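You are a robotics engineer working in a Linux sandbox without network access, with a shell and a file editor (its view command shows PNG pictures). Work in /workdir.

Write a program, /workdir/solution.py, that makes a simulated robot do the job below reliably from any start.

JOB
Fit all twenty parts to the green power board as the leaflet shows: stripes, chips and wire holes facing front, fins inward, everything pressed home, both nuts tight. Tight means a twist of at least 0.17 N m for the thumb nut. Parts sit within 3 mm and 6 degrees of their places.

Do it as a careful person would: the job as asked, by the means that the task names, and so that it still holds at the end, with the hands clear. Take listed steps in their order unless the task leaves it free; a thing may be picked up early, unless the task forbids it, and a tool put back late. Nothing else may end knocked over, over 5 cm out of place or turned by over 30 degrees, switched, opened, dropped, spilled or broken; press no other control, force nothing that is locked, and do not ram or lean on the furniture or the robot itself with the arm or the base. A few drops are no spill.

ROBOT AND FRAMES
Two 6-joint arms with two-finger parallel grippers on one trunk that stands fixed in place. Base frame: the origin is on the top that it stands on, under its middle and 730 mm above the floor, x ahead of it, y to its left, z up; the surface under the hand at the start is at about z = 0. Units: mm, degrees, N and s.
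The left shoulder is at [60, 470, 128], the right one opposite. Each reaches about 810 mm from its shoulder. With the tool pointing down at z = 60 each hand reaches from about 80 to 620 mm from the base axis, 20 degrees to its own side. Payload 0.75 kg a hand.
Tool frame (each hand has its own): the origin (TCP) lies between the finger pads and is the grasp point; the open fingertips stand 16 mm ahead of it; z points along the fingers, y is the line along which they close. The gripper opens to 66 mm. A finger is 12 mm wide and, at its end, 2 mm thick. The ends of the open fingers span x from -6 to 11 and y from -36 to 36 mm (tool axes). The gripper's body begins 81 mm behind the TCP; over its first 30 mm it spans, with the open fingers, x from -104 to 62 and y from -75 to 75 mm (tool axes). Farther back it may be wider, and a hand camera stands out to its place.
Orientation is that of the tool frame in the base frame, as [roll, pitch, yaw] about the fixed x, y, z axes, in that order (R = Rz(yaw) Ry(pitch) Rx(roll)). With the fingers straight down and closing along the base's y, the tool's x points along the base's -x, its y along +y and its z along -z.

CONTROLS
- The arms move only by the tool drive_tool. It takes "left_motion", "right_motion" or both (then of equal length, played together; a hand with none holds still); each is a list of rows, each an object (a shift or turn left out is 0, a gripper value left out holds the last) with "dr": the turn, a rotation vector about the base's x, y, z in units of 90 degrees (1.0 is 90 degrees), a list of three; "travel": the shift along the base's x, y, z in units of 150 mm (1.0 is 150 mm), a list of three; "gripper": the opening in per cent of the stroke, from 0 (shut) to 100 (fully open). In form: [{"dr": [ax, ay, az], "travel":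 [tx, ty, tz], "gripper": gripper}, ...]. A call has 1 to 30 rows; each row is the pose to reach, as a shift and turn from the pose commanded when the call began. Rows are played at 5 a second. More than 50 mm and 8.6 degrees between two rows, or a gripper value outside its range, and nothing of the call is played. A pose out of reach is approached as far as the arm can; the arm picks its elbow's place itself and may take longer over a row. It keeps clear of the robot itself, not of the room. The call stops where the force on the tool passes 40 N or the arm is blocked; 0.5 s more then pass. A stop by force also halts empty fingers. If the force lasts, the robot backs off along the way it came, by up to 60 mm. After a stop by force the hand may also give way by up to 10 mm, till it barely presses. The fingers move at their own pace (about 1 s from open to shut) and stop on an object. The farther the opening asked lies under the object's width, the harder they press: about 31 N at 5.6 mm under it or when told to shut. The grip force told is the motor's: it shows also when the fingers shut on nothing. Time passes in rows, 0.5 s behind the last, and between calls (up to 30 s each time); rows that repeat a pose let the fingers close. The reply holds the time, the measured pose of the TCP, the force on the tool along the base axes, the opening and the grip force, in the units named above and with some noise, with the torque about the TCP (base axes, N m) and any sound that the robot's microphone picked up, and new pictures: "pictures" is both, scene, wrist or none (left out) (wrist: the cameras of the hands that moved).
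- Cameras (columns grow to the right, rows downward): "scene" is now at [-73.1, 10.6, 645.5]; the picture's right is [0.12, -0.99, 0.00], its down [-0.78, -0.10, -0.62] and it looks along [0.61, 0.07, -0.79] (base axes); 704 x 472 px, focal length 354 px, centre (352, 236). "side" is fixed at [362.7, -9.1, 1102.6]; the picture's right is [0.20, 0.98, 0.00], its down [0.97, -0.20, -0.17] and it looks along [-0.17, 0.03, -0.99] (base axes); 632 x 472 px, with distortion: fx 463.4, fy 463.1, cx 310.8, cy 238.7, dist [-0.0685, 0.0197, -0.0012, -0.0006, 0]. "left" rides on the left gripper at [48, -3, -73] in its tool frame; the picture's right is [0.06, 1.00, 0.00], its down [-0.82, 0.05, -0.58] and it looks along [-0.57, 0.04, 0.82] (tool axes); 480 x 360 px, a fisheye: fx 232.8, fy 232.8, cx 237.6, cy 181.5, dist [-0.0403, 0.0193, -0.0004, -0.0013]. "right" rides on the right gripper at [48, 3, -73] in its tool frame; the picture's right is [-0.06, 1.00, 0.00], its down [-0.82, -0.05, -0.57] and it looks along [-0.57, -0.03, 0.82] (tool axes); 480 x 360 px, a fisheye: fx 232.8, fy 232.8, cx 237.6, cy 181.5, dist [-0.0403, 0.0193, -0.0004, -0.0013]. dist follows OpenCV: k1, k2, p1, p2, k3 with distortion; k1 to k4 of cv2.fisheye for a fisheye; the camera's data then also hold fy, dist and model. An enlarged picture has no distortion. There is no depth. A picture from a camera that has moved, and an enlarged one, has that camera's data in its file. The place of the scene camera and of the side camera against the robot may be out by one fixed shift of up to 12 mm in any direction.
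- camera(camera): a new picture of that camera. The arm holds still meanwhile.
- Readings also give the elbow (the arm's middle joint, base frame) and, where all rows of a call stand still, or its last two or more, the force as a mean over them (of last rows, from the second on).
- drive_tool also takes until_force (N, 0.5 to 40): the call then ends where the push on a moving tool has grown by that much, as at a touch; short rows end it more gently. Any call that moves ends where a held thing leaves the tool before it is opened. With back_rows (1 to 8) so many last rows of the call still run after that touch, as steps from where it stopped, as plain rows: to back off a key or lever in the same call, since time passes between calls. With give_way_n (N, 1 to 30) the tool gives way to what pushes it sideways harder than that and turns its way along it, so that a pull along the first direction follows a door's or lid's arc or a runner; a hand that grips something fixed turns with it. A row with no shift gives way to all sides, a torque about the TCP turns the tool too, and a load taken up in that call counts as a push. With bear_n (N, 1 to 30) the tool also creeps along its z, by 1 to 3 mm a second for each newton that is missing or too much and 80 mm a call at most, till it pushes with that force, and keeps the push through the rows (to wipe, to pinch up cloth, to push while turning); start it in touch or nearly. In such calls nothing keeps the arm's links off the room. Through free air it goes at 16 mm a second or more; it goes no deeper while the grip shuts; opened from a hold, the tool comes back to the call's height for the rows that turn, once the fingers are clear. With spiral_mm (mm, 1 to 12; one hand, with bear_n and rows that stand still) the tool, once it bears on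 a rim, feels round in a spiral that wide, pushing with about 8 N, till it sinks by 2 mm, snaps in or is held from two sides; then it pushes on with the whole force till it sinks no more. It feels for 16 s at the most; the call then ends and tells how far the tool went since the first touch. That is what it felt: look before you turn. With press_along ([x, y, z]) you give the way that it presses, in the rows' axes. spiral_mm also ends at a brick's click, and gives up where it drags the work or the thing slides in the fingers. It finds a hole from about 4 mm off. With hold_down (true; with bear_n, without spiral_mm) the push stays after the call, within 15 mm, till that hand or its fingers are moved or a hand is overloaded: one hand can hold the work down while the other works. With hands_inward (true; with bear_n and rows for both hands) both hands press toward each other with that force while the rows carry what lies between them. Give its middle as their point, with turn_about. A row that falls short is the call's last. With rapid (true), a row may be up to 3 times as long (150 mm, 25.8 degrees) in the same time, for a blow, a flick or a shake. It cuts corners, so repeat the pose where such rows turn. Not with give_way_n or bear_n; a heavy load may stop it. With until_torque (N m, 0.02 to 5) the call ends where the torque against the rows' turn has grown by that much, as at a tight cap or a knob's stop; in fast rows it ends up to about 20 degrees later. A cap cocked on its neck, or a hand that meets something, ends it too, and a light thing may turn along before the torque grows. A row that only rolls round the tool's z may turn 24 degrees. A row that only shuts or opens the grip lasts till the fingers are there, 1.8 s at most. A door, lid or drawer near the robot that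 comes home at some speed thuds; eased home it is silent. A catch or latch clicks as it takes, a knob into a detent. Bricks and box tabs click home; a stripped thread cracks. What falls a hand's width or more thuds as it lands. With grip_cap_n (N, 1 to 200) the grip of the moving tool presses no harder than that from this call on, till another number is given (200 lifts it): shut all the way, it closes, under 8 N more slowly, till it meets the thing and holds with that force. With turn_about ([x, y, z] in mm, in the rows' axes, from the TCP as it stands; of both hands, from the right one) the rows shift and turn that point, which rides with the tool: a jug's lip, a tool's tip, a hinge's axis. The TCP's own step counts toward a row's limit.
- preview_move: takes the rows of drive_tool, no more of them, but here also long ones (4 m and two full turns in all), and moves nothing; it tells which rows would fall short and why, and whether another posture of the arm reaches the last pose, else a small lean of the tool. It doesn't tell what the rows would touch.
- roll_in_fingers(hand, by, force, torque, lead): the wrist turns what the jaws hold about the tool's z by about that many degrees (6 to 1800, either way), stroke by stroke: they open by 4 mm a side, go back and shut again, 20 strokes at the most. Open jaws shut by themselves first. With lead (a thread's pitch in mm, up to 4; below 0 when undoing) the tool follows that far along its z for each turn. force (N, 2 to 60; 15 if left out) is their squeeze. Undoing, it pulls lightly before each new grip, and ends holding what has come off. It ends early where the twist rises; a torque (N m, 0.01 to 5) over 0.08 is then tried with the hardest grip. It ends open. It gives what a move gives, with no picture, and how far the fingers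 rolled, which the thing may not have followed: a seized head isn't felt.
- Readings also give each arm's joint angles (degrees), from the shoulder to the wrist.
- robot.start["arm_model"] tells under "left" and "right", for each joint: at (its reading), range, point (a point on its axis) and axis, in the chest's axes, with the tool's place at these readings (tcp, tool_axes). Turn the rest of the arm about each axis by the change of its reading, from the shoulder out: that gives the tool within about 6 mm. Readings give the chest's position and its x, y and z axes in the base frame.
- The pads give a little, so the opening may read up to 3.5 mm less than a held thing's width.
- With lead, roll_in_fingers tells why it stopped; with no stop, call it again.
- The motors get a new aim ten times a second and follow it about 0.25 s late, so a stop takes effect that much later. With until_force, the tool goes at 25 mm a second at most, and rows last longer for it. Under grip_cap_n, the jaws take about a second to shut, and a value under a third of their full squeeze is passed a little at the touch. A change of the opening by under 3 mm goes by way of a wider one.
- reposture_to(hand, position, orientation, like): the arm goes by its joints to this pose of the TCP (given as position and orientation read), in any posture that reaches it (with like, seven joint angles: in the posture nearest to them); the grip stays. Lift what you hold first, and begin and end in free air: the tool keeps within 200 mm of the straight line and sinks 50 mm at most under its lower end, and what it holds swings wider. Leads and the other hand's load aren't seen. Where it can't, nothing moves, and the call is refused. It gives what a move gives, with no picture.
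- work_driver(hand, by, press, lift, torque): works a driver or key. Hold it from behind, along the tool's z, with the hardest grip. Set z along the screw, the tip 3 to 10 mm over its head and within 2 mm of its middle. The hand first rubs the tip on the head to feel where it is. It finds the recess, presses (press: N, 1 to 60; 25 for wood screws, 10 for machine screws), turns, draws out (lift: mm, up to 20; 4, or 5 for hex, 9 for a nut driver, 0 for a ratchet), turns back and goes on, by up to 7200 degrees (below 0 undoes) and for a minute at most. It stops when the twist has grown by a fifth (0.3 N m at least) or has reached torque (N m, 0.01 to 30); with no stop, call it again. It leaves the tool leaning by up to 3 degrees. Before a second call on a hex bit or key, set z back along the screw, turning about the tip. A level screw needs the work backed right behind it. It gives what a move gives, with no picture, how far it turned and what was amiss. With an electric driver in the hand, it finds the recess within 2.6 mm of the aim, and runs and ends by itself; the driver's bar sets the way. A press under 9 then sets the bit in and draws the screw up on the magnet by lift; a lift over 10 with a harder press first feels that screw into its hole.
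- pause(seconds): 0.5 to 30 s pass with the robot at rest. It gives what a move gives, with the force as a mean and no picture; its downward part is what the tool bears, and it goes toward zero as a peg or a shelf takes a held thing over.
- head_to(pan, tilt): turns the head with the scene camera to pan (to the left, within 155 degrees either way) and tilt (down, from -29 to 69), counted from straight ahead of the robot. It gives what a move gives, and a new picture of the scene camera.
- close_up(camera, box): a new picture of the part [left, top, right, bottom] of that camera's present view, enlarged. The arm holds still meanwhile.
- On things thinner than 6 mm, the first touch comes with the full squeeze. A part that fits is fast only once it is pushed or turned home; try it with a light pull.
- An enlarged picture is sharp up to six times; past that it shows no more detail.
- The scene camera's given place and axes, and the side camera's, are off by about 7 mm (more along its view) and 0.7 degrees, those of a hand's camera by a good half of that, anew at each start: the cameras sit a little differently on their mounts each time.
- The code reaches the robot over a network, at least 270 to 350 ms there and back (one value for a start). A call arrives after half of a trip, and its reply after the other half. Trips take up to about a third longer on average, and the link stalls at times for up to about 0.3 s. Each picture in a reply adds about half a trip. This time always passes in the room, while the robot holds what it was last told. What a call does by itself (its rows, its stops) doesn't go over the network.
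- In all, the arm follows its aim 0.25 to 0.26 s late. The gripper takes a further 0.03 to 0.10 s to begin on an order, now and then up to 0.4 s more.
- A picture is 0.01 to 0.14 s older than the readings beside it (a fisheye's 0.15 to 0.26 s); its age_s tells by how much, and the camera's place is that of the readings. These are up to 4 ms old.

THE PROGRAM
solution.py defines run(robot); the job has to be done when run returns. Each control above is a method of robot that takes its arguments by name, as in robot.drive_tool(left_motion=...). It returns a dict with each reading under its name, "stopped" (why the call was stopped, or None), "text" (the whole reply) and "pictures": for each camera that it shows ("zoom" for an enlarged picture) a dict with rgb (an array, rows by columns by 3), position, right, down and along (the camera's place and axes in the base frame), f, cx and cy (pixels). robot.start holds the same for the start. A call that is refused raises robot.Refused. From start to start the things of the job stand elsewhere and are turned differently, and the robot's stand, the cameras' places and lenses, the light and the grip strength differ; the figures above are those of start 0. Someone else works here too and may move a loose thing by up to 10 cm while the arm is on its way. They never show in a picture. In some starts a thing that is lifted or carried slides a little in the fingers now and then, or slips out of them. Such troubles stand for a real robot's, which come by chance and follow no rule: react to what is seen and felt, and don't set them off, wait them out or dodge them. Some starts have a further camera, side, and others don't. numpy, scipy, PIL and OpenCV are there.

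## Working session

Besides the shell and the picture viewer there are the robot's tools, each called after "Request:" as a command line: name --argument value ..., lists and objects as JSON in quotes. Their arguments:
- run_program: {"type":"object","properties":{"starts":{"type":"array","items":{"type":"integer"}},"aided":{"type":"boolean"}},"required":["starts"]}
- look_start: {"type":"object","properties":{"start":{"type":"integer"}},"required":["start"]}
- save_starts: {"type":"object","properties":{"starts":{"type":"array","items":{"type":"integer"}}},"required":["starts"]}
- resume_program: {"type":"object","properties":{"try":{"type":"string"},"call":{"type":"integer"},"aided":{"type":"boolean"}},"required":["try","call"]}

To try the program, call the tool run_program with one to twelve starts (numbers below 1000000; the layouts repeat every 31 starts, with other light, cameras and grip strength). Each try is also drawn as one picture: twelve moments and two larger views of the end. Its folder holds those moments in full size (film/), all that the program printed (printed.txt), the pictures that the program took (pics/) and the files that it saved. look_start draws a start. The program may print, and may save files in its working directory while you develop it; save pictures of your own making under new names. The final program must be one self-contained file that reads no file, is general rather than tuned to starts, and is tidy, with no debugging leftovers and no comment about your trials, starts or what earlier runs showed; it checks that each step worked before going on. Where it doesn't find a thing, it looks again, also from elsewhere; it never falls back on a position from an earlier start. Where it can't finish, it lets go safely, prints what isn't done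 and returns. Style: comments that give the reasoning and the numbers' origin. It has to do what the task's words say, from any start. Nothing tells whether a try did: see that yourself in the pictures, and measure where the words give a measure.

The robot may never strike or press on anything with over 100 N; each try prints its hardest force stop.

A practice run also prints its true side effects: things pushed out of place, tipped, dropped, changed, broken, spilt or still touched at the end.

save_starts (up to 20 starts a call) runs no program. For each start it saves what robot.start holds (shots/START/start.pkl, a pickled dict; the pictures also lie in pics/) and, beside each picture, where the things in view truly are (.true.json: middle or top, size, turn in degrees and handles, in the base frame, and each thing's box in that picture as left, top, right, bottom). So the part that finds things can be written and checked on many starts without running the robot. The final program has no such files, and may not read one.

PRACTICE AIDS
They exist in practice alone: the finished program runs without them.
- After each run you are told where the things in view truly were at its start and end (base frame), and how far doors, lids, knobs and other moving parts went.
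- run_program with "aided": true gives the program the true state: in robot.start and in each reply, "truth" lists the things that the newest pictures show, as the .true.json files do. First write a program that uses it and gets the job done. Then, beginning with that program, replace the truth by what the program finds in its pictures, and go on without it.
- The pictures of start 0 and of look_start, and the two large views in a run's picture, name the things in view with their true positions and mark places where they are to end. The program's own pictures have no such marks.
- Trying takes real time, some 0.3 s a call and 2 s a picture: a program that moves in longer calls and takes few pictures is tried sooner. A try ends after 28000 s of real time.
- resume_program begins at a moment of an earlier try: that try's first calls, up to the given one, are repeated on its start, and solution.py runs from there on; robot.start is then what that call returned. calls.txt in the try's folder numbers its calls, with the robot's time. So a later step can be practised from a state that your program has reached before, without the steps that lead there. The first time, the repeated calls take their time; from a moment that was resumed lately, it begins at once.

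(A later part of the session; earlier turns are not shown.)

```bash
cd /workdir; ls; wc -l src/*.py; cat build.py; cat exp/full.py; head -5 exp/drop.py
```

```text
build.py
dev
exp
mont.py
pics
runs
shots
solution.py
src
src_v1
src_v2
src_v3
src_v4
src_v5
src_v6
src_v7
src_v8
start0
tmp
   205 src/a_geo.py
   413 src/b_see.py
   217 src/c_models.py
   418 src/d_arm.py
   109 src/e_kit.py
   113 src/f_bench.py
   177 src/g_plan.py
   625 src/h_job.py
    31 src/z_dbg.py
  2308 total
"""build.py [main file] [state file]: writes solution.py (dev build keeps #DBG lines)."""
import sys, re, json, pickle, base64, zlib, os
PV=json.load(open('/workdir/dev/params.json'))
def bake(s):
    def f(m):
        v=PV.get(m.group(1),float(m.group(2))); v=round(v,2); return str(int(v)) if v==int(v) else str(v)
    return re.sub(r"P\('([\w.]+)', (-?[\d.]+)\)",f,s)
main=sys.argv[1]
parts=[open(f'/workdir/src/{n}.py').read() for n in ('a_geo','b_see','c_models','d_arm','e_kit','f_bench','g_plan','h_job','z_dbg')]
s=bake('\n\n'.join(parts))
if len(sys.argv)>2:
    s+='''

def restore(robot):
    import base64, zlib
    d = _pk.loads(zlib.decompress(base64.b64decode(%r)))
    job = Job.__new__(Job); job.link = Link(robot); job.bench = Bench(job.link); job.bench.__dict__.update(d['bench'])
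    job.bench.first_views = [dbg_unpack(v) for v in d['views']]; job.arms = {}; DBG.n = d['n']; parts = job.bench.parts
    for p, st in zip(parts, d['parts']): p.T, p.state, p.tried, p.strayed = (*st, False)[:4]
    for side, v in d['arms'].items():
        a = job.arms[side] = Arm.__new__(Arm); a.__dict__.update(v); a.link = job.link
        h = d['held'][side]; a.held = h and (parts[h[0]].shape, h[1])
        if h: parts[h[0]].planned = inv(h[1])
    return job
''' % base64.b64encode(zlib.compress(open(sys.argv[2],'rb').read())).decode()
s+='\n\n'+open(main).read()
open('/workdir/solution.py','w').write(s)
compile(s,'solution.py','exec')
def run(robot):
    job = Job(robot)
    try:
        job.prepare()
        DBG.views = True  #DBG
        job.assemble()
    except Trouble as trouble:
        print('Stopped:', trouble)
    for _ in range(3):
        with contextlib.suppress(Trouble):
            job.free_hands()
            break
    dbg_fit('end', Fit([], [], [], np.eye(4), [1] * 6), job.bench.view(corners(job.bench.shapes['board'], job.bench.T['board'], 10)))  #DBG
    if job.undone():
        print('Not fitted:', ', '.join(part.name for part in job.undone()))
PLAN = {31: [(0, .5), (9, .3)], 32: [(7, .1), (6, .5)], 33: [(7, .8), (10, .85)], 34: [(6, 0), (7, .45)], 35: [(18, .4), (9, .7)], 36: [(13, .6), (2, .2)], 37: [(5, .3), (16, .2)], 38: [(19, .3), (10, 0)], 39: [(1, .7), (8, .8)], 40: [(7, 0), (9, .5)], 41: [(6, .9), (11, .8)], 42: [(9, .1), (4, .8)]}
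TRIES = 6


def run(robot):
```

```bash
cd /workdir; cat src/h_job.py
```

```text
# ------------------------------------------------------------------------------------------------
# The hands' work
# ------------------------------------------------------------------------------------------------

ROLL = 150.0               # how far the wrist rolls either way in a stroke; its stops lie at 175
SEATED = 3.2               # a part that is home is seen at most this high; on its pins it stands 6 mm higher
TIGHT = 0.24               # N m beyond the wrist's friction: 0.17 is asked for, and the fingers slip from about 0.3


class Hands:
    """Getting about, and measuring parts with the hands' cameras."""

    def __init__(self, robot):
        self.link = Link(robot)
        self.arms = {side: Arm(self.link, side) for side in ('left', 'right')}
        self.bench = Bench(self.link)

    def dump(self):  #DBG
        return dict(arms={s: {k: v for k, v in a.__dict__.items() if k not in ('link', 'held')} for s, a in self.arms.items()}, held={s: a.held and ([p.shape for p in self.bench.parts].index(a.held[0]), a.held[1]) for s, a in self.arms.items()}, parts=[(p.T, p.state, p.tried, p.strayed) for p in self.bench.parts], bench={k: getattr(self.bench, k) for k in ('T', 'head', 'eye')}, views=[dbg_pack(v) for v in self.bench.first_views] if DBG.views else [], n=DBG.n)  #DBG

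    def lowest(self, arm, tool):
        return min(apply(T, shape.points)[:, 2].min() if k else (T @ TIPS)[2, 3] - 4
                   for k, (shape, T) in enumerate(arm.carried(tool)))

    def rise(self, arm):
        """Gets the hand into free air."""
        if arm.meets:
            arm.meets = False
            if not arm.held:
                arm.move(arm.tool() @ pose(z=-70), pace=15, free=False)
            arm.swing(arm.ready)
        tool = arm.tool()
        short = CLEAR - self.lowest(arm, tool)
        if short > 8:
            arm.move(arm.within_reach(raised(tool, short + 4)), pace=25)

    def travel(self, arm, T, opening=None):
        """Up, across and down to T."""
        self.rise(arm)
        short = CLEAR - self.lowest(arm, T)
        if short > 8:
            arm.move(arm.within_reach(raised(T, short)), opening)
            arm.move(arm.within_reach(T), pace=25)
        else:
            arm.move(arm.within_reach(T), opening)

    def park(self, arm):
        """Up and outward, where the arm hides neither the board nor a mat from the head."""
        if not arm.parked:
            self.rise(arm)
            arm.move(pose(350, -500 * arm.sense, 280) @ DOWN, opening=40)
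            arm.parked = True

    def call_up(self, arm):
        """Clears the way for an arm. The first time, it looks at the board and at its mat from high up."""
        for other in self.arms.values():
            if other is not arm:
                self.park(other)
        if len(arm.fixes) < 2:
            self.rise(arm)
            for support, aside in (('board', pose(-40, -60 * arm.sense)), (arm.side, pose())):
                T = self.bench.T[support] @ aside
                for shift in ((-40, 0, 160), (-70, 20, 190)):
                    arm.move(pose(*(T[:3, 3] + shift)) @ DOWN, opening=FULL_OPENING)
                    if arm.take_bearings(self.bench.on(support), T):
                        break
                else:
                    raise Trouble('no bearings')

    def bearings(self, arm, support, near, but=None):
        view = arm.take_bearings(self.bench.on(support, but), pose(*near[:2, 3], self.bench.T[support][2, 3]))
        if not view:
            raise Trouble('no bearings')
        return view

    def measure_part(self, arm, part, others, T, pivot, doubt, view=None):
        """Fits a part, thought to be at T, in the given picture of the hand's camera or in a close one."""
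        tool = arm.tool()
        view = view or arm.view(apply(inv(tool), corners(part.shape, T, 4)))
        fit = Fit([view], [(part.shape, T)], others + arm.carried(tool)[:1], pivot, doubt)
        dbg_fit('part', fit, view)  #DBG
        return fit

    def measure_hold(self, arm, part, others, doubt):
        """Finds how the part sits in the fingers. It may have slid, or pivoted between them."""
        tool = arm.tool()
        T = tool @ arm.held[1]
        view = arm.view(apply(inv(tool), corners(part.shape, T, 6)))
        arm.check_hold()
        best = None
        for doubt in (doubt, [2.5, 1, 5, 2, 6, 2], [3, 1, 8, 2, 16, 2], [5, 2, 6, 8, 10, 8]):
            fit = self.measure_part(arm, part, others, T, tool @ TIPS, doubt, view)
            if not best or fit.quality > best.quality + 0.06:          # more freedom alone gains a little
                best = fit
            if best.quality > 0.7:
                break
        if best.quality < 0.52:
            raise Trouble('it is not seen in the fingers')
        arm.held = (part.shape, inv(tool) @ best.move @ T)
        note('  hold', unstep(inv(TIPS) @ arm.held[1] @ part.planned @ TIPS))  #DBG
        return view

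    def seat(self, arm, part, height):
        """How far the part stands off its place, as a step; None if it isn't seen there.

        Its holes leave it little play but in height: it is about that high, or stands on its pins.
        """
        place = self.bench.place(part)
        view, others = self.bearings(arm, 'board', place, part), self.bench.on('board', part)
        if norm(view.T[:3, 3] - place[:3, 3]) > 170:
            view = arm.view(apply(inv(arm.tool()), corners(part.shape, place, 10)))
        fits = [(self.measure_part(arm, part, others, raised(place, h), place, [0.5, 0.5, 2, 2, 2, 2], view), h)
                for h in (height, height + 5)]
        fit, height = fits[int(fits[1][0].quality > fits[0][0].quality + 0.1)]
        note('  SITS' if arm.held else 'RESULT', part.name, 'q%.2f' % fit.quality, fit.step + (0, 0, height, 0, 0, 0))  #DBG
        return fit.step + (0, 0, height, 0, 0, 0) if fit.quality > 0.55 else None

    def sits(self, arm, part, height=0.0):
        off = self.seat(arm, part, height)
        return off is not None and norm(off[:2]) < 2 and off[2] < height + SEATED and norm(off[3:]) < 5


Finding = collections.namedtuple('Finding', 'T quality sunk merit sure')


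class Searching(Hands):
    """Finding a part that has fallen or been moved."""

    def candidates(self, view, part, spot, ways):
        """Poses that the part may have near a spot, fitted to the view; the likeliest first."""
        known, ground = self.bench.everything(part) + view.cover, self.bench.ground(spot)
        poses = [T for T in self.bench.usual(part) if norm(T[:2, 3] - spot[:2]) < 25 + part.shape.radius]
        # It may also lie on top of other parts.
        for height in (ground, spot[2]) if spot[2] > ground + 12 else (ground,):
            poses += guesses(view, part.shape, ways, spot, height, known)
        return sorted((self.tested(view, part, T, [2, 2, 2, 7, 7, 7]) for T in poses), key=lambda found: -found.merit)

    def tested(self, view, part, T, doubt):
        """Fits the part near T and judges the fit. Edges alone are misled by stripes, colours alone by a shadow."""
        shape, known = part.shape, self.bench.everything(part) + view.cover
        fit = Fit([view], [(shape, T)], known, pose(*apply(T, shape.middle)), doubt)
        area, gain = explained(view, shape, fit.move @ T, known)
        dbg_fit('tested', fit, view, np.r_[area, gain]) if DBG.all else 0  #DBG
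        in_holes = any(norm((usual - fit.move @ T)[:3, 3]) < 8 for usual in self.bench.usual(part))
        body = apply(fit.move @ T, shape.points[shape.points[:, 2] >= 0] if in_holes else shape.points)
        sunk = max(self.bench.sunk(body), -gap(body, known))
        merit = fit.quality ** 2 * area * max(gain + 0.15, 0.02) / (1 + (max(sunk - 3, 0) / 6) ** 2)
        sure = fit.count > 35 and gain > -0.02 and fit.quality + 2 * min(gain, 0.07) > 0.72
        sure |= fit.count > 400 and fit.quality > 0.85                      # grey fins look much like the table
        return Finding(fit.move @ T, fit.quality, sunk, merit, sure and sunk < 10)

    def best_double(self, view, part, T):
        """Which of a pose and its doubles the edges, the pins and the colours speak for: index and finding."""
        known, poses = self.bench.everything(part) + view.cover, [T @ turn for turn in (np.eye(4), *part.doubles)]
        found = [self.tested(view, part, T, [1, 1, 1.5, 2, 2, 2]) for T in poses]
        left = [k for k, f in enumerate(found) if f.quality > max(other.quality for other in found) - 0.12]
        credit = np.array([60 * f.quality - 2 * max(f.sunk - 2, 0) + 10 * pins_seen(view, part.shape, f.T, known)
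                           for f in (found[k] for k in left)])
        note('  doubles', np.round([f.quality for f in found], 2), left)  #DBG
        best = left[likeliest(view, part.shape, [poses[k] for k in left], known, credit)]
        return best, found[best]

    def settle(self, part, view, close, poses, ways):
        """What a first view, the poses that it suggests and a close view make of the part.

        The two cameras may disagree by a centimetre, but hardly in their turn.
        """
        middle = apply(poses[0], part.shape.middle)
        found = [self.tested(close, part, T, [5, 5, 3, 5, 5, 5]) for T in poses[:3]]
        found = sorted(found + self.candidates(close, part, middle * (1, 1, 0), ways), key=lambda f: -f.merit)[:4]
        found = [max(f, self.tested(close, part, f.T, [2, 2, 2, 7, 7, 7]), key=lambda f: f.merit) for f in found]
        T = max(found, key=lambda f: f.merit + self.tested(view, part, f.T, [5, 5, 3, 2, 2, 2]).merit).T
        return self.best_double(close, part, T)[1]

    def hover(self, point, height, yaw=0):
        """Brings the nearer hand over a point, and lets it take bearings if a support is in view."""
        arm = min(self.arms.values(), key=lambda arm: arm.outward(pose(*point))[1])
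        self.call_up(arm)
        self.travel(arm, pose(*point[:2], height, yaw) @ DOWN, FULL_OPENING)
        with contextlib.suppress(Trouble):
            self.bearings(arm, self.bench.nearest(point + (60, 0, 0)), pose(*point))
        return arm

    def examine(self, part, view, spot, ways):
        """Tells whether the part lies at a spot of a view. A hand's camera has to bear it out from above."""
        found = self.candidates(view, part, spot, ways)
        dbg_fit('guess', Fit([view], [(part.shape, found[0].T)], [], found[0].T, [0.1] * 6), view, [found[0].quality])  #DBG
        if max(f.quality for f in found) < 0.3:
            return False
        poses, middle = [f.T for f in found], part.shape.middle
        for yaw in (0, 50, -50):
            arm = self.hover(apply(poses[0], middle), CLEAR + 22, yaw)
            close = arm.view(apply(inv(arm.tool()), corners(part.shape, poses[0], part.shape.radius)))
            T, quality, _, _, sure = self.settle(part, view, close, poses, ways)
            dbg_fit('found', Fit([close], [(part.shape, T)], [], T, [0.1] * 6), close, np.r_[quality, _, sure, apply(T, middle), T[2, :3]])  #DBG
            # Far from where it was looked for, the picture may have cut it off.
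            if sure and norm(apply(T, middle) - apply(poses[0], middle)) < 0.5 * part.shape.radius or quality < 0.45:
                break
            poses = [T]
        if not sure:
            return False
        part.T, part.state = raised(T, np.clip(self.bench.sunk(apply(T, part.shape.points)), 0, 6)), 'stray'
        for state, usual, rise in zip(('packed', 'set'), self.bench.usual(part), (0, part.stop)):
            # Its pins or its thread hold it if it stands this near; all turns of a nut are alike.
            offs = [unstep(inv(usual) @ T @ twin) for twin in part.twins]
            if any(norm(off[:2]) < 2.5 and off[2] < rise + SEATED and norm(off[3:5]) < 5 and abs(off[5]) < 16 for off in offs):
                part.T, part.state = raised(usual, max(0, offs[0][2]) if rise else 0), state
        part.strayed |= part.state == 'stray'
        note('FOUND', part.name, part.state, unstep(part.T))  #DBG
        return True

    def locate(self, part):
        """Looks with the head, and then with the hands behind whatever may hide the part from it."""
        bench, ways = self.bench, ways_to_lie(part.shape)
        for arm in self.arms.values():
            self.park(arm)
        for side in self.arms:
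            for reach, turn in ((50, 20), (125, 48)):          # a mat is a loose thing too
                with contextlib.suppress(Trouble):
                    bench.find_mat(side, bench.T[side], reach, turn)
                    break
        spots_seen = [apply(T, part.shape.middle) for T in bench.usual(part)
                      if self.tested(bench.view(corners(part.shape, T, 20)), part, T, [1, 1, 2, 2, 2, 2]).sure]
        spots_seen += bench.sightings(part)[:5]
        note('SPOTS', np.array(spots_seen).round().tolist())  #DBG
        views = [bench.view(spot + (20 + 1.5 * part.shape.radius) * np.vstack([np.eye(3), -np.eye(3)])) for spot in spots_seen]
        if any(self.examine(part, view, spot, ways) for view, spot in zip(views, spots_seen)):
            return
        stations = [bench.T['board'][:3, 3] + (x, y, 0) for x in (-190, -50, 80) for y in (-230, -80, 80, 230)]
        stations += [bench.T[side][:3, 3] + (x, 0, 0) for side in self.arms for x in (-110, 50)]
        for point in sorted(stations, key=lambda point: norm(point[:2] - part.T[:2, 3])):
            arm = self.hover(point, 200)
            view = arm.view()
            near = [spot for _, spot in spots(view, part.shape, bench.everything(part) + view.cover, count=3)
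                    if norm(spot[:2] - point[:2]) < 160 and spot[2] < CLEAR]
            views = [arm.view(apply(inv(arm.tool()), corners(part.shape, pose(*spot), 20))) for spot in near]
            if any(self.examine(part, view, spot, ways) for view, spot in zip(views, near)):
                return
        raise Trouble('it is nowhere to be seen')


class Fetching(Searching):
    """Getting a part into a grip that suits its place."""

    def choose_route(self, part):
        for route in routes(part, self.arms.values(), self.bench):
            if any(b and meeting(part, [(a.arm, a.pose), (b.arm, b.pose)]) is None for a, b in zip(route, route[1:])):
                continue
            if route[0].arm.clears_itself(pick_pose(part, route[0])):
                twin = (route[-1] or route[0]).twin
                part.T = part.T @ twin
                note('GRIP', part.name, [g and (g.arm.side, round(float(g.cost), 1), g.width, unstep(inv(twin) @ g.pose @ TIPS @ inv(DOWN)).round().astype(int).tolist()) for g in route])  #DBG
                return [grip and grip._replace(pose=inv(twin) @ grip.pose) for grip in route]
        raise Trouble('no grip reaches it')

    def sight(self, arm, part):
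        """Looks at the part that is to be picked. In its mat it can only be shifted and turned a little."""
        if part.state == 'packed':
            view = self.bearings(arm, part.side, part.T)
< truncated lines 260-328 >
...le = taker.carried(taker.tool()), pose(*apply(T, part.shape.middle))
        for doubt in (doubt, 2.3 * doubt):
            view = taker.view(apply(inv(taker.tool()), corners(part.shape, T, 5 + 3 * doubt)))
            rough = Fit([view], giver.carried(T @ inv(giver.held[1])), cover, middle, [doubt] * 3 + [1.3 + doubt / 4] * 3)
            others, offered = giver.carried(rough.move @ T @ inv(giver.held[1]))
            fit = Fit([view], [offered], [others] + cover, rough.move @ middle, [1.2, 1.2, 1.2, 1.5, 1.5, 1.5])
            dbg_fit('meet', rough, view, np.r_[fit.quality, fit.step])  #DBG
            if fit.quality > 0.6 and rough.quality > 0.35 or rough.quality > 0.6:
                return fit.move @ rough.move @ T
        raise Trouble('the other hand does not see it')

    def hand_over(self, part, giver, grip):
        taker, tips = grip.arm, TIPS[:3, 3]
        T = meeting(part, [(giver, inv(giver.held[1])), (taker, grip.pose)])
        if T is None:
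            raise Trouble('the hands cannot meet')
        self.rise(giver)
        giver.meets = True
        giver.swing(T @ inv(giver.held[1]))
        self.measure_hold(giver, part, [], [1.5, 0.8, 3, 1.5, 3, 1.5])
        T = giver.tool() @ giver.held[1]
        over = -apply(inv(grip.pose @ TIPS), part.shape.points)[:, 2].min()
        taker.grip(grip.opening)
        taker.swing(T @ grip.pose @ pose(z=-over - 40))
        taker.meets = True
        # Neither arm has bearings in this posture, so the taker goes by what it sees of the part and the other's fingers.
        T = self.sight_offer(part, giver, taker, T, 8)
        for back, doubt in ((over + 8, 2.5), (7, 1.5)):
            taker.home_in(T @ grip.pose @ pose(z=-back), tips, 3, 3, 2)
            T = self.sight_offer(part, giver, taker, T, doubt)
        taker.home_in(T @ grip.pose, tips, 1.5)
        giver.check_hold()
        self.shut_on(taker, part, T, grip)
        giver.held = None
        giver.grip(opened(giver.get('opening')))
        self.park(giver)
        self.measure_hold(taker, part, [], [2, 1, 2, 3, 3, 3])

    def fetch(self, part):
        """Gives the arm that then holds the part ready for fitting."""
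        if part.state == 'stray': dbg_state('stray%d' % self.bench.parts.index(part), self)  #DBG
        route = self.choose_route(part)
        for grip in filter(None, reversed(route)):
            self.call_up(grip.arm)
        self.pick(part, route[0])
        if not route[-1]:
            raise Trouble('it has to be gripped anew')
        for held, grip in zip(route, route[1:]):
            self.hand_over(part, held.arm, grip)
        return route[-1].arm

    def lay_down(self, arm):
        """Puts what the hand holds on the bare table, if possible on a side that it rests on."""
        (shape, held), things = arm.held, self.bench.everything()
        spots = [pose(x, y, 0, yaw) for x, y in self.bench.bare() if y * arm.sense < 0 for yaw in range(0, 360, 30)]
        ways = [way @ inv(held) for way, rests in ways_to_lie(shape) if rests and slant((way @ inv(held))[:3, 2], (0, 0, -1)) < 48]

        def cost(T):
            T = raised(T, 3 - self.lowest(arm, T))
            return (strain(arm, T, opened(arm.get('opening')), things) + 0.05 * slant(T[:3, 2], (0, 0, -1))
                    - 0.3 * gap(apply(T @ held, shape.points), things[:-1]))

        T = min((spot @ way for spot in spots for way in ways or [DOWN]), key=cost)
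        self.travel(arm, raised(T, 12 - self.lowest(arm, T)))
        arm.move(raised(T, 1 - self.lowest(arm, T)), pace=5, free=False)
        arm.held = None
        arm.grip(opened(arm.get('opening')))


class Fitting(Fetching):
    """Putting a part into its place."""

    def sight_place(self, arm, part, doubt):
        self.bearings(arm, 'board', self.bench.place(part))
        return self.measure_hold(arm, part, self.bench.on('board'), doubt)

    def turn_round(self, arm, part, double):
        """Takes it that the held part is this double of what it seemed, and offers it to its place that way."""
        arm.held = (part.shape, arm.held[1] @ double)
        note('  TURNED ROUND')  #DBG
        if strain(arm, self.over_place(arm, part, 0), opened(arm.get('opening'), 8), self.bench.on('board')) == np.inf:
            raise Trouble('it is held the wrong way round')
        self.travel(arm, self.over_place(arm, part, part.travel + 24))

    def over_place(self, arm, part, height):
        """The tool's pose that holds the part so high over its place."""
        return raised(self.bench.place(part), height) @ inv(arm.held[1])

    def height(self, arm, part):
        return (inv(self.bench.place(part)) @ arm.tool() @ arm.held[1])[2, 3]

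    def sink(self, arm, part):
        """Lowers the part step by step till it is home or stands on something. Gives its height then."""
        height = self.height(arm, part)
        while True:
            goal = max(height - 7, part.stop - 1)
            arm.move(self.over_place(arm, part, goal), pace=5, free=False)
            before, height = height, self.height(arm, part)
            note('    sink', unstep(inv(self.bench.place(part)) @ arm.tool() @ arm.held[1]), arm.get('force'))  #DBG
            if height < part.stop + 1 or before - height < 2 or height - goal > 4:
                return height

    def snapped(self):
        """A part snaps as it goes home, and pops if it is pulled out again."""
        return self.link.heard.rfind('snap') > self.link.heard.rfind('pop')

    def press_home(self, arm, part):
        """Presses a part that has found its holes. A clip takes 12 to 15 N, other parts next to nothing."""
        home = raised(arm.tool(), min(0, part.stop - self.height(arm, part)))
        for force in (12, 18, 25) if part.snaps else (6, 14):
            if not self.snapped():
                arm.press(home, force, arm.held[1][:3, 3])
                note('    pressed', force, self.height(arm, part), arm.get('mean force'), self.link.heard)  #DBG
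            if self.snapped() or not part.snaps:
                arm.slacken()
                if self.snapped() or self.sits(arm, part, part.stop):
                    return True
        return False

    def insert(self, arm, part):
        self.link.heard = ''
        self.travel(arm, self.over_place(arm, part, part.travel + 24))
        upright = [turn for turn in part.doubles if turn[2, 2] > 0.99]
        if part.strayed and upright:
            view, tool = self.sight_place(arm, part, [1.5, 0.8, 3, 1.5, 3, 1.5]), arm.tool()
            poses = [tool @ arm.held[1] @ turn for turn in (np.eye(4), *upright)]
            if best := likeliest(view, part.shape, poses, self.bench.on('board') + view.cover):
                self.turn_round(arm, part, upright[best - 1])
        for count, spiral in enumerate((3, 4, 5, 4)):
            # What tells the two ways round apart may be hidden, as the relay's pins are.
            if count == 2 and part.strayed and part.keyed:
                self.turn_round(arm, part, pose(yaw=180))
            self.sight_place(arm, part, [1.5, 0.8, 3, 1.5, 3, 1.5])
            arm.home_in(self.over_place(arm, part, part.travel + 8), arm.held[1][:3, 3], 2, 3)
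            self.sight_place(arm, part, [0.7, 0.5, 1.5, 1, 1.5, 1])
            arm.home_in(self.over_place(arm, part, part.travel + 4), arm.held[1][:3, 3], 0.8, 3, 4)
            if self.sink(arm, part) > part.travel - 2.5 and not self.snapped():
                arm.drive([arm.command] * 3, bear_n=15 if part.snaps else 9, spiral_mm=spiral, press_along=[0, 0, -1])
                note('    SPIRAL', self.height(arm, part))  #DBG
                if not self.snapped() and part.stop + 4 < self.height(arm, part) < part.travel - 2:
                    self.sink(arm, part)
            if (self.snapped() or self.height(arm, part) < part.travel - 1.5) and self.press_home(arm, part):
                arm.held, part.T, part.state = None, raised(self.bench.place(part), part.stop), 'set'
                return
            note('    RETRY')  #DBG
            arm.move(raised(arm.tool(), part.travel + 12 - self.height(arm, part)), pace=6, free=False)
        raise Trouble('it would not go in')

    def stroke(self, arm, friction):
        """Turns the gripped nut as far as the wrist goes. Tells whether it became tight."""
        start, twists = arm.tool()[:2, 3], [0.0]
        while arm.rolled() < ROLL - 8:
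            if twists[-1] < 0.08 and not arm.roll(ROLL - arm.rolled(), until_torque=0.15)['stopped']:
                friction.append(float(arm.get('ft_torque')[2]))
                break
            # A stop may have other causes, so the twist is read while the nut is turned on slowly.
            arm.roll(6, pace=3)
            twists.append(arm.get('ft_torque')[2] - np.clip(np.median(friction or [0.08]), 0.03, 0.12))
            note('    twist %.2f' % twists[-1], np.round(friction, 2), arm.rolled(), arm.get('opening'), norm(arm.tool()[:2, 3] - start))  #DBG
            if min(twists[-2:]) > TIGHT - 0.04 and twists[-1] + twists[-2] > 2 * TIGHT:
                return True
            # Fingers that slip on the nut soon slide off it.
            if twists[-1] < max(twists) - 0.07 or norm(arm.tool()[:2, 3] - start) > 4:
                break
        return False

    def screw(self, arm, part):
        """Runs the nut down with strokes of the wrist. The robot's own rolling wanders off so low a nut."""
        place, axis, friction = self.bench.place(part), (0, 0, TIPS[2, 3]), []
        height = part.T[2, 3] - place[2, 3]

        def around_nut():
            """The nut has to lie on the wrist's axis, which passes a little beside the fingertips' middle."""
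            return pose(*apply(place, (0, 0, height + 6)), yaw_of(arm.tool() @ DOWN)) @ DOWN @ pose(z=-axis[2])

        for _ in range(18):
            if arm.get('opening') > 28:
                arm.home_in(around_nut(), axis, 1.2, 2, 4)
                arm.grip(0)
            if not 18 < arm.get('opening') < 26:
                raise Trouble('the fingers did not get the nut')
            if height > part.stop - 1.5:
                arm.press(arm.tool(), 3, axis)            # till the thread has caught, the nut only lies on its post
            else:
                arm.slacken()
            tight = self.stroke(arm, friction)
            arm.slacken(opening=36)
            if not tight:
                if norm(arm.miss(around_nut(), axis)[:2]) > 3:
                    arm.home_in(around_nut(), axis, 2, 4)
                arm.roll(-ROLL - arm.rolled())
            off = self.seat(arm, part, height)
            if off is None or norm(off[:2]) > 2.5:
                raise Trouble('the nut is not on its post')
            height = off[2]
            note('    nut at %.2f' % height, tight)  #DBG
            if tight and height < 1.2:
                return
        raise Trouble('the nut would not screw down')

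    def let_go(self, arm, part):
        if arm.get('gripper_force') > 5:
            arm.grip(arm.get('opening') + 9)
        over = self.bench.place(part)[2, 3] + part.top + 12 - (arm.tool() @ TIPS)[2, 3]
        arm.move(raised(arm.tool(), over), pace=10, free=False)
        if not self.sits(arm, part):
            raise Trouble('it does not sit right')


class Job(Fitting):
    def prepare(self):
        for attempt, tilt in enumerate((56, 50, 62)):
            try:
                for arm in self.arms.values():
                    self.park(arm)
                    arm.measure_mount()
                return self.bench.survey(tilt)
            except Trouble:
                if attempt == 2:
                    raise

    def holder(self):
        return next((arm for arm in self.arms.values() if arm.held), None)

    def free_hands(self):
        """Lets go of everything, so that nothing falls, and lifts the hands clear."""
        for arm in sorted(self.arms.values(), key=lambda arm: bool(arm.held)):
            if arm.held:
                self.lay_down(arm)
            elif arm.get('gripper_force') > 5 and arm.get('opening') > 0.3:
                arm.slacken(opening=arm.get('opening') + 9)
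            self.park(arm)

    def attempt(self, part):
        """Fits a part from whatever state it is in."""
        if part.state == 'lost':
            self.free_hands()
            self.locate(part)
        if part.state == 'set':
            arm = self.return_to(part)
        else:
            arm = self.fetch(part)
            self.insert(arm, part)
        if part.stop:
            self.screw(arm, part)
        self.let_go(arm, part)
        part.T, part.state = self.bench.place(part), 'fitted'

    def return_to(self, part):
        """Brings an open hand back over a part that is in its place already. Gives the arm."""
        grips = fitting_grips(part, self.arms.values(), self.bench)
        if not grips:
            raise Trouble('no grip reaches it')
        arm, tool = grips[0].arm, part.T @ grips[0].pose
        self.call_up(arm)
        self.travel(arm, raised(tool, part.top + 12), max(grips[0].opening, 36))
        self.bearings(arm, 'board', part.T)
        return arm

    def complete(self, part):
        for attempt in range(12):
            try:
                return self.attempt(part)
            except Trouble as trouble:
                note('TROUBLE', part.name, trouble); print('TROUBLE', DBG.n, part.name, trouble)  #DBG
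                part.state, reason = 'stray' if isinstance(trouble, Mistaken) else 'lost', trouble
                if 'bearings' in str(trouble):
                    for arm in self.arms.values():
                        arm.fixes = arm.fixes[:1]
        raise Trouble(f'{part.name}: {reason}')

    def inspect(self):
        """Looks over the board for parts that have left their places. What the head doubts, a hand looks at."""
        bench = self.bench
        for arm in self.arms.values():
            self.park(arm)
        view = bench.view(corners(bench.shapes['board'], bench.T['board'], 10))
        for part in bench.parts:
            if part.state == 'fitted':
                fit = Fit([view], [(part.shape, part.T)], bench.on('board', part), part.T, [0.7, 0.7, 1, 2, 2, 2])
                if fit.quality < 0.62 or norm(fit.step[:3]) > 2.5:
                    dbg_fit('inspect', fit, view); note('DOUBTED', part.name)  #DBG
                    if not self.sits(self.hover(part.T[:3, 3], CLEAR + 22), part):
                        part.state = 'lost'

    def undone(self):
        return [part for part in self.bench.parts if part.state != 'fitted']

    def assemble(self):
        """Fits the parts in their order. One that has fallen may have knocked others out."""
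        for _ in range(30):
            if not self.undone():
                return
            part = self.undone()[0]
            dbg_state('before%d' % self.bench.parts.index(part), self)  #DBG
            self.complete(part)
            if part.strayed or not self.undone():
                self.inspect()
```

```bash
cd /workdir; sed -n 255,332p src/h_job.py
```

```text
    def sight(self, arm, part):
        """Looks at the part that is to be picked. In its mat it can only be shifted and turned a little."""
        if part.state == 'packed':
            view = self.bearings(arm, part.side, part.T)
            fit = self.measure_part(arm, part, self.bench.on(part.side, part), part.T, part.T, [1.5, 1.5, 0.3, 0.2, 0.2, 2], view)
        else:
            with contextlib.suppress(Trouble):
                self.bearings(arm, self.bench.nearest(part.T[:3, 3]), part.T)
            middle = pose(*apply(part.T, part.shape.middle))
            for doubt in (2.5, 9, 16):        # away from the supports, the hand is less sure of where it is
                view = arm.view(apply(inv(arm.tool()), corners(part.shape, part.T, 2 * doubt)))
                fit = self.measure_part(arm, part, self.bench.everything(part), part.T, middle, [doubt] * 3 + [2] * 3, view)
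                if fit.quality > 0.65:
                    break
        if fit.quality < 0.55:
            raise Trouble('it is not where it was')
        part.T = fit.move @ part.T
        return view

    def shut_on(self, arm, part, T, grip):
        """Grips the part that stands at T. The fingers draw it into line, but not along their faces."""
        arm.grip(0)
        note('  shut', unstep(inv(T @ grip.pose @ TIPS) @ arm.tool() @ TIPS), 'width', grip.width, arm.get('opening'))  #DBG
        if not max(0.3, grip.width - 6) < arm.get('opening') < grip.width + 3:
            arm.grip(grip.opening)
            raise Trouble('the fingers did not get it')
        off = unstep(inv(T @ grip.pose @ TIPS) @ arm.tool() @ TIPS) * (1, 0, 1, 0, 1, 0)
        arm.held, part.state = (part.shape, inv(grip.pose @ TIPS @ step(off) @ inv(TIPS))), 'held'
        part.planned = grip.pose  #DBG

    def pick(self, part, grip):
        arm, tips, packed = grip.arm, TIPS[:3, 3], part.state == 'packed'
        tool = pick_pose(part, grip)
        part.tried.append(tool)
        up = way_up(tool)
        over = ((apply(part.T, part.shape.points) - apply(tool, tips)) @ up).max()
        self.travel(arm, pose(*up * (over + 24)) @ tool, grip.opening)
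        view = self.sight(arm, part)
        if not packed and part.doubles:
            other, found = self.best_double(view, part, part.T)
            if other:
                part.T = found.T
                raise Mistaken('it lies another way round')
        if norm(arm.home_in(pose(*up * 9) @ pick_pose(part, grip), tips, 3)) > 8:
            raise Trouble('the hand met something')
        self.sight(arm, part)
        goal = pick_pose(part, grip)
        if norm(arm.home_in(goal, tips, 1.3)) > 5:
            raise Trouble('the fingers did not get down to it')
        if not packed and apply(goal, tips)[2] < apply(part.T, part.shape.points)[:, 2].min() + 2.5:
            arm.press(raised(goal, -2), 2, tips)          # only the touch tells the height well enough for a flat thing
        self.shut_on(arm, part, part.T, grip)
        gripped = arm.tool()
        if packed and part.binds:
            # A long slot grips what is drawn a little askew; rocking lets the mat fall free each time it passes square.
            arm.drive([raised(arm.command, 1.2 * k) @ pose(yaw=2.5 * np.sin(k * np.pi / 3)) for k in range(1, 19)])
        arm.move(raised(gripped, 25), pace=8, free=False)
        if packed and not self.mat_stayed(arm, part):
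            arm.move(gripped, pace=8, free=False)
            arm.held = None
            arm.grip(grip.opening)
            raise Trouble('its mat came along')

    def mat_stayed(self, arm, part):
        """The mats are light: a part that binds in its hole takes its mat along."""
        view = arm.view()
        fit = Fit([view], self.bench.on(part.side), arm.carried(arm.tool()), pose(*part.T[:3, 3]), [1.5, 1.5, 2, 0.7, 0.7, 0.7])
        dbg_fit('stayed', fit, view)  #DBG
        return fit.quality > 0.5 and norm(fit.step[:3]) < 8 and norm(fit.step[3:]) < 3.5

    def sight_offer(self, part, giver, taker, T, doubt):
        """Where the taker sees the offered part. The giver's fingers help to find it, but they bend."""
        cover, middle = taker.carried(taker.tool()), pose(*apply(T, part.shape.middle))
        for doubt in (doubt, 2.3 * doubt):
            view = taker.view(apply(inv(taker.tool()), corners(part.shape, T, 5 + 3 * doubt)))
            rough = Fit([view], giver.carried(T @ inv(giver.held[1])), cover, middle, [doubt] * 3 + [1.3 + doubt / 4] * 3)
            others, offered = giver.carried(rough.move @ T @ inv(giver.held[1]))
```

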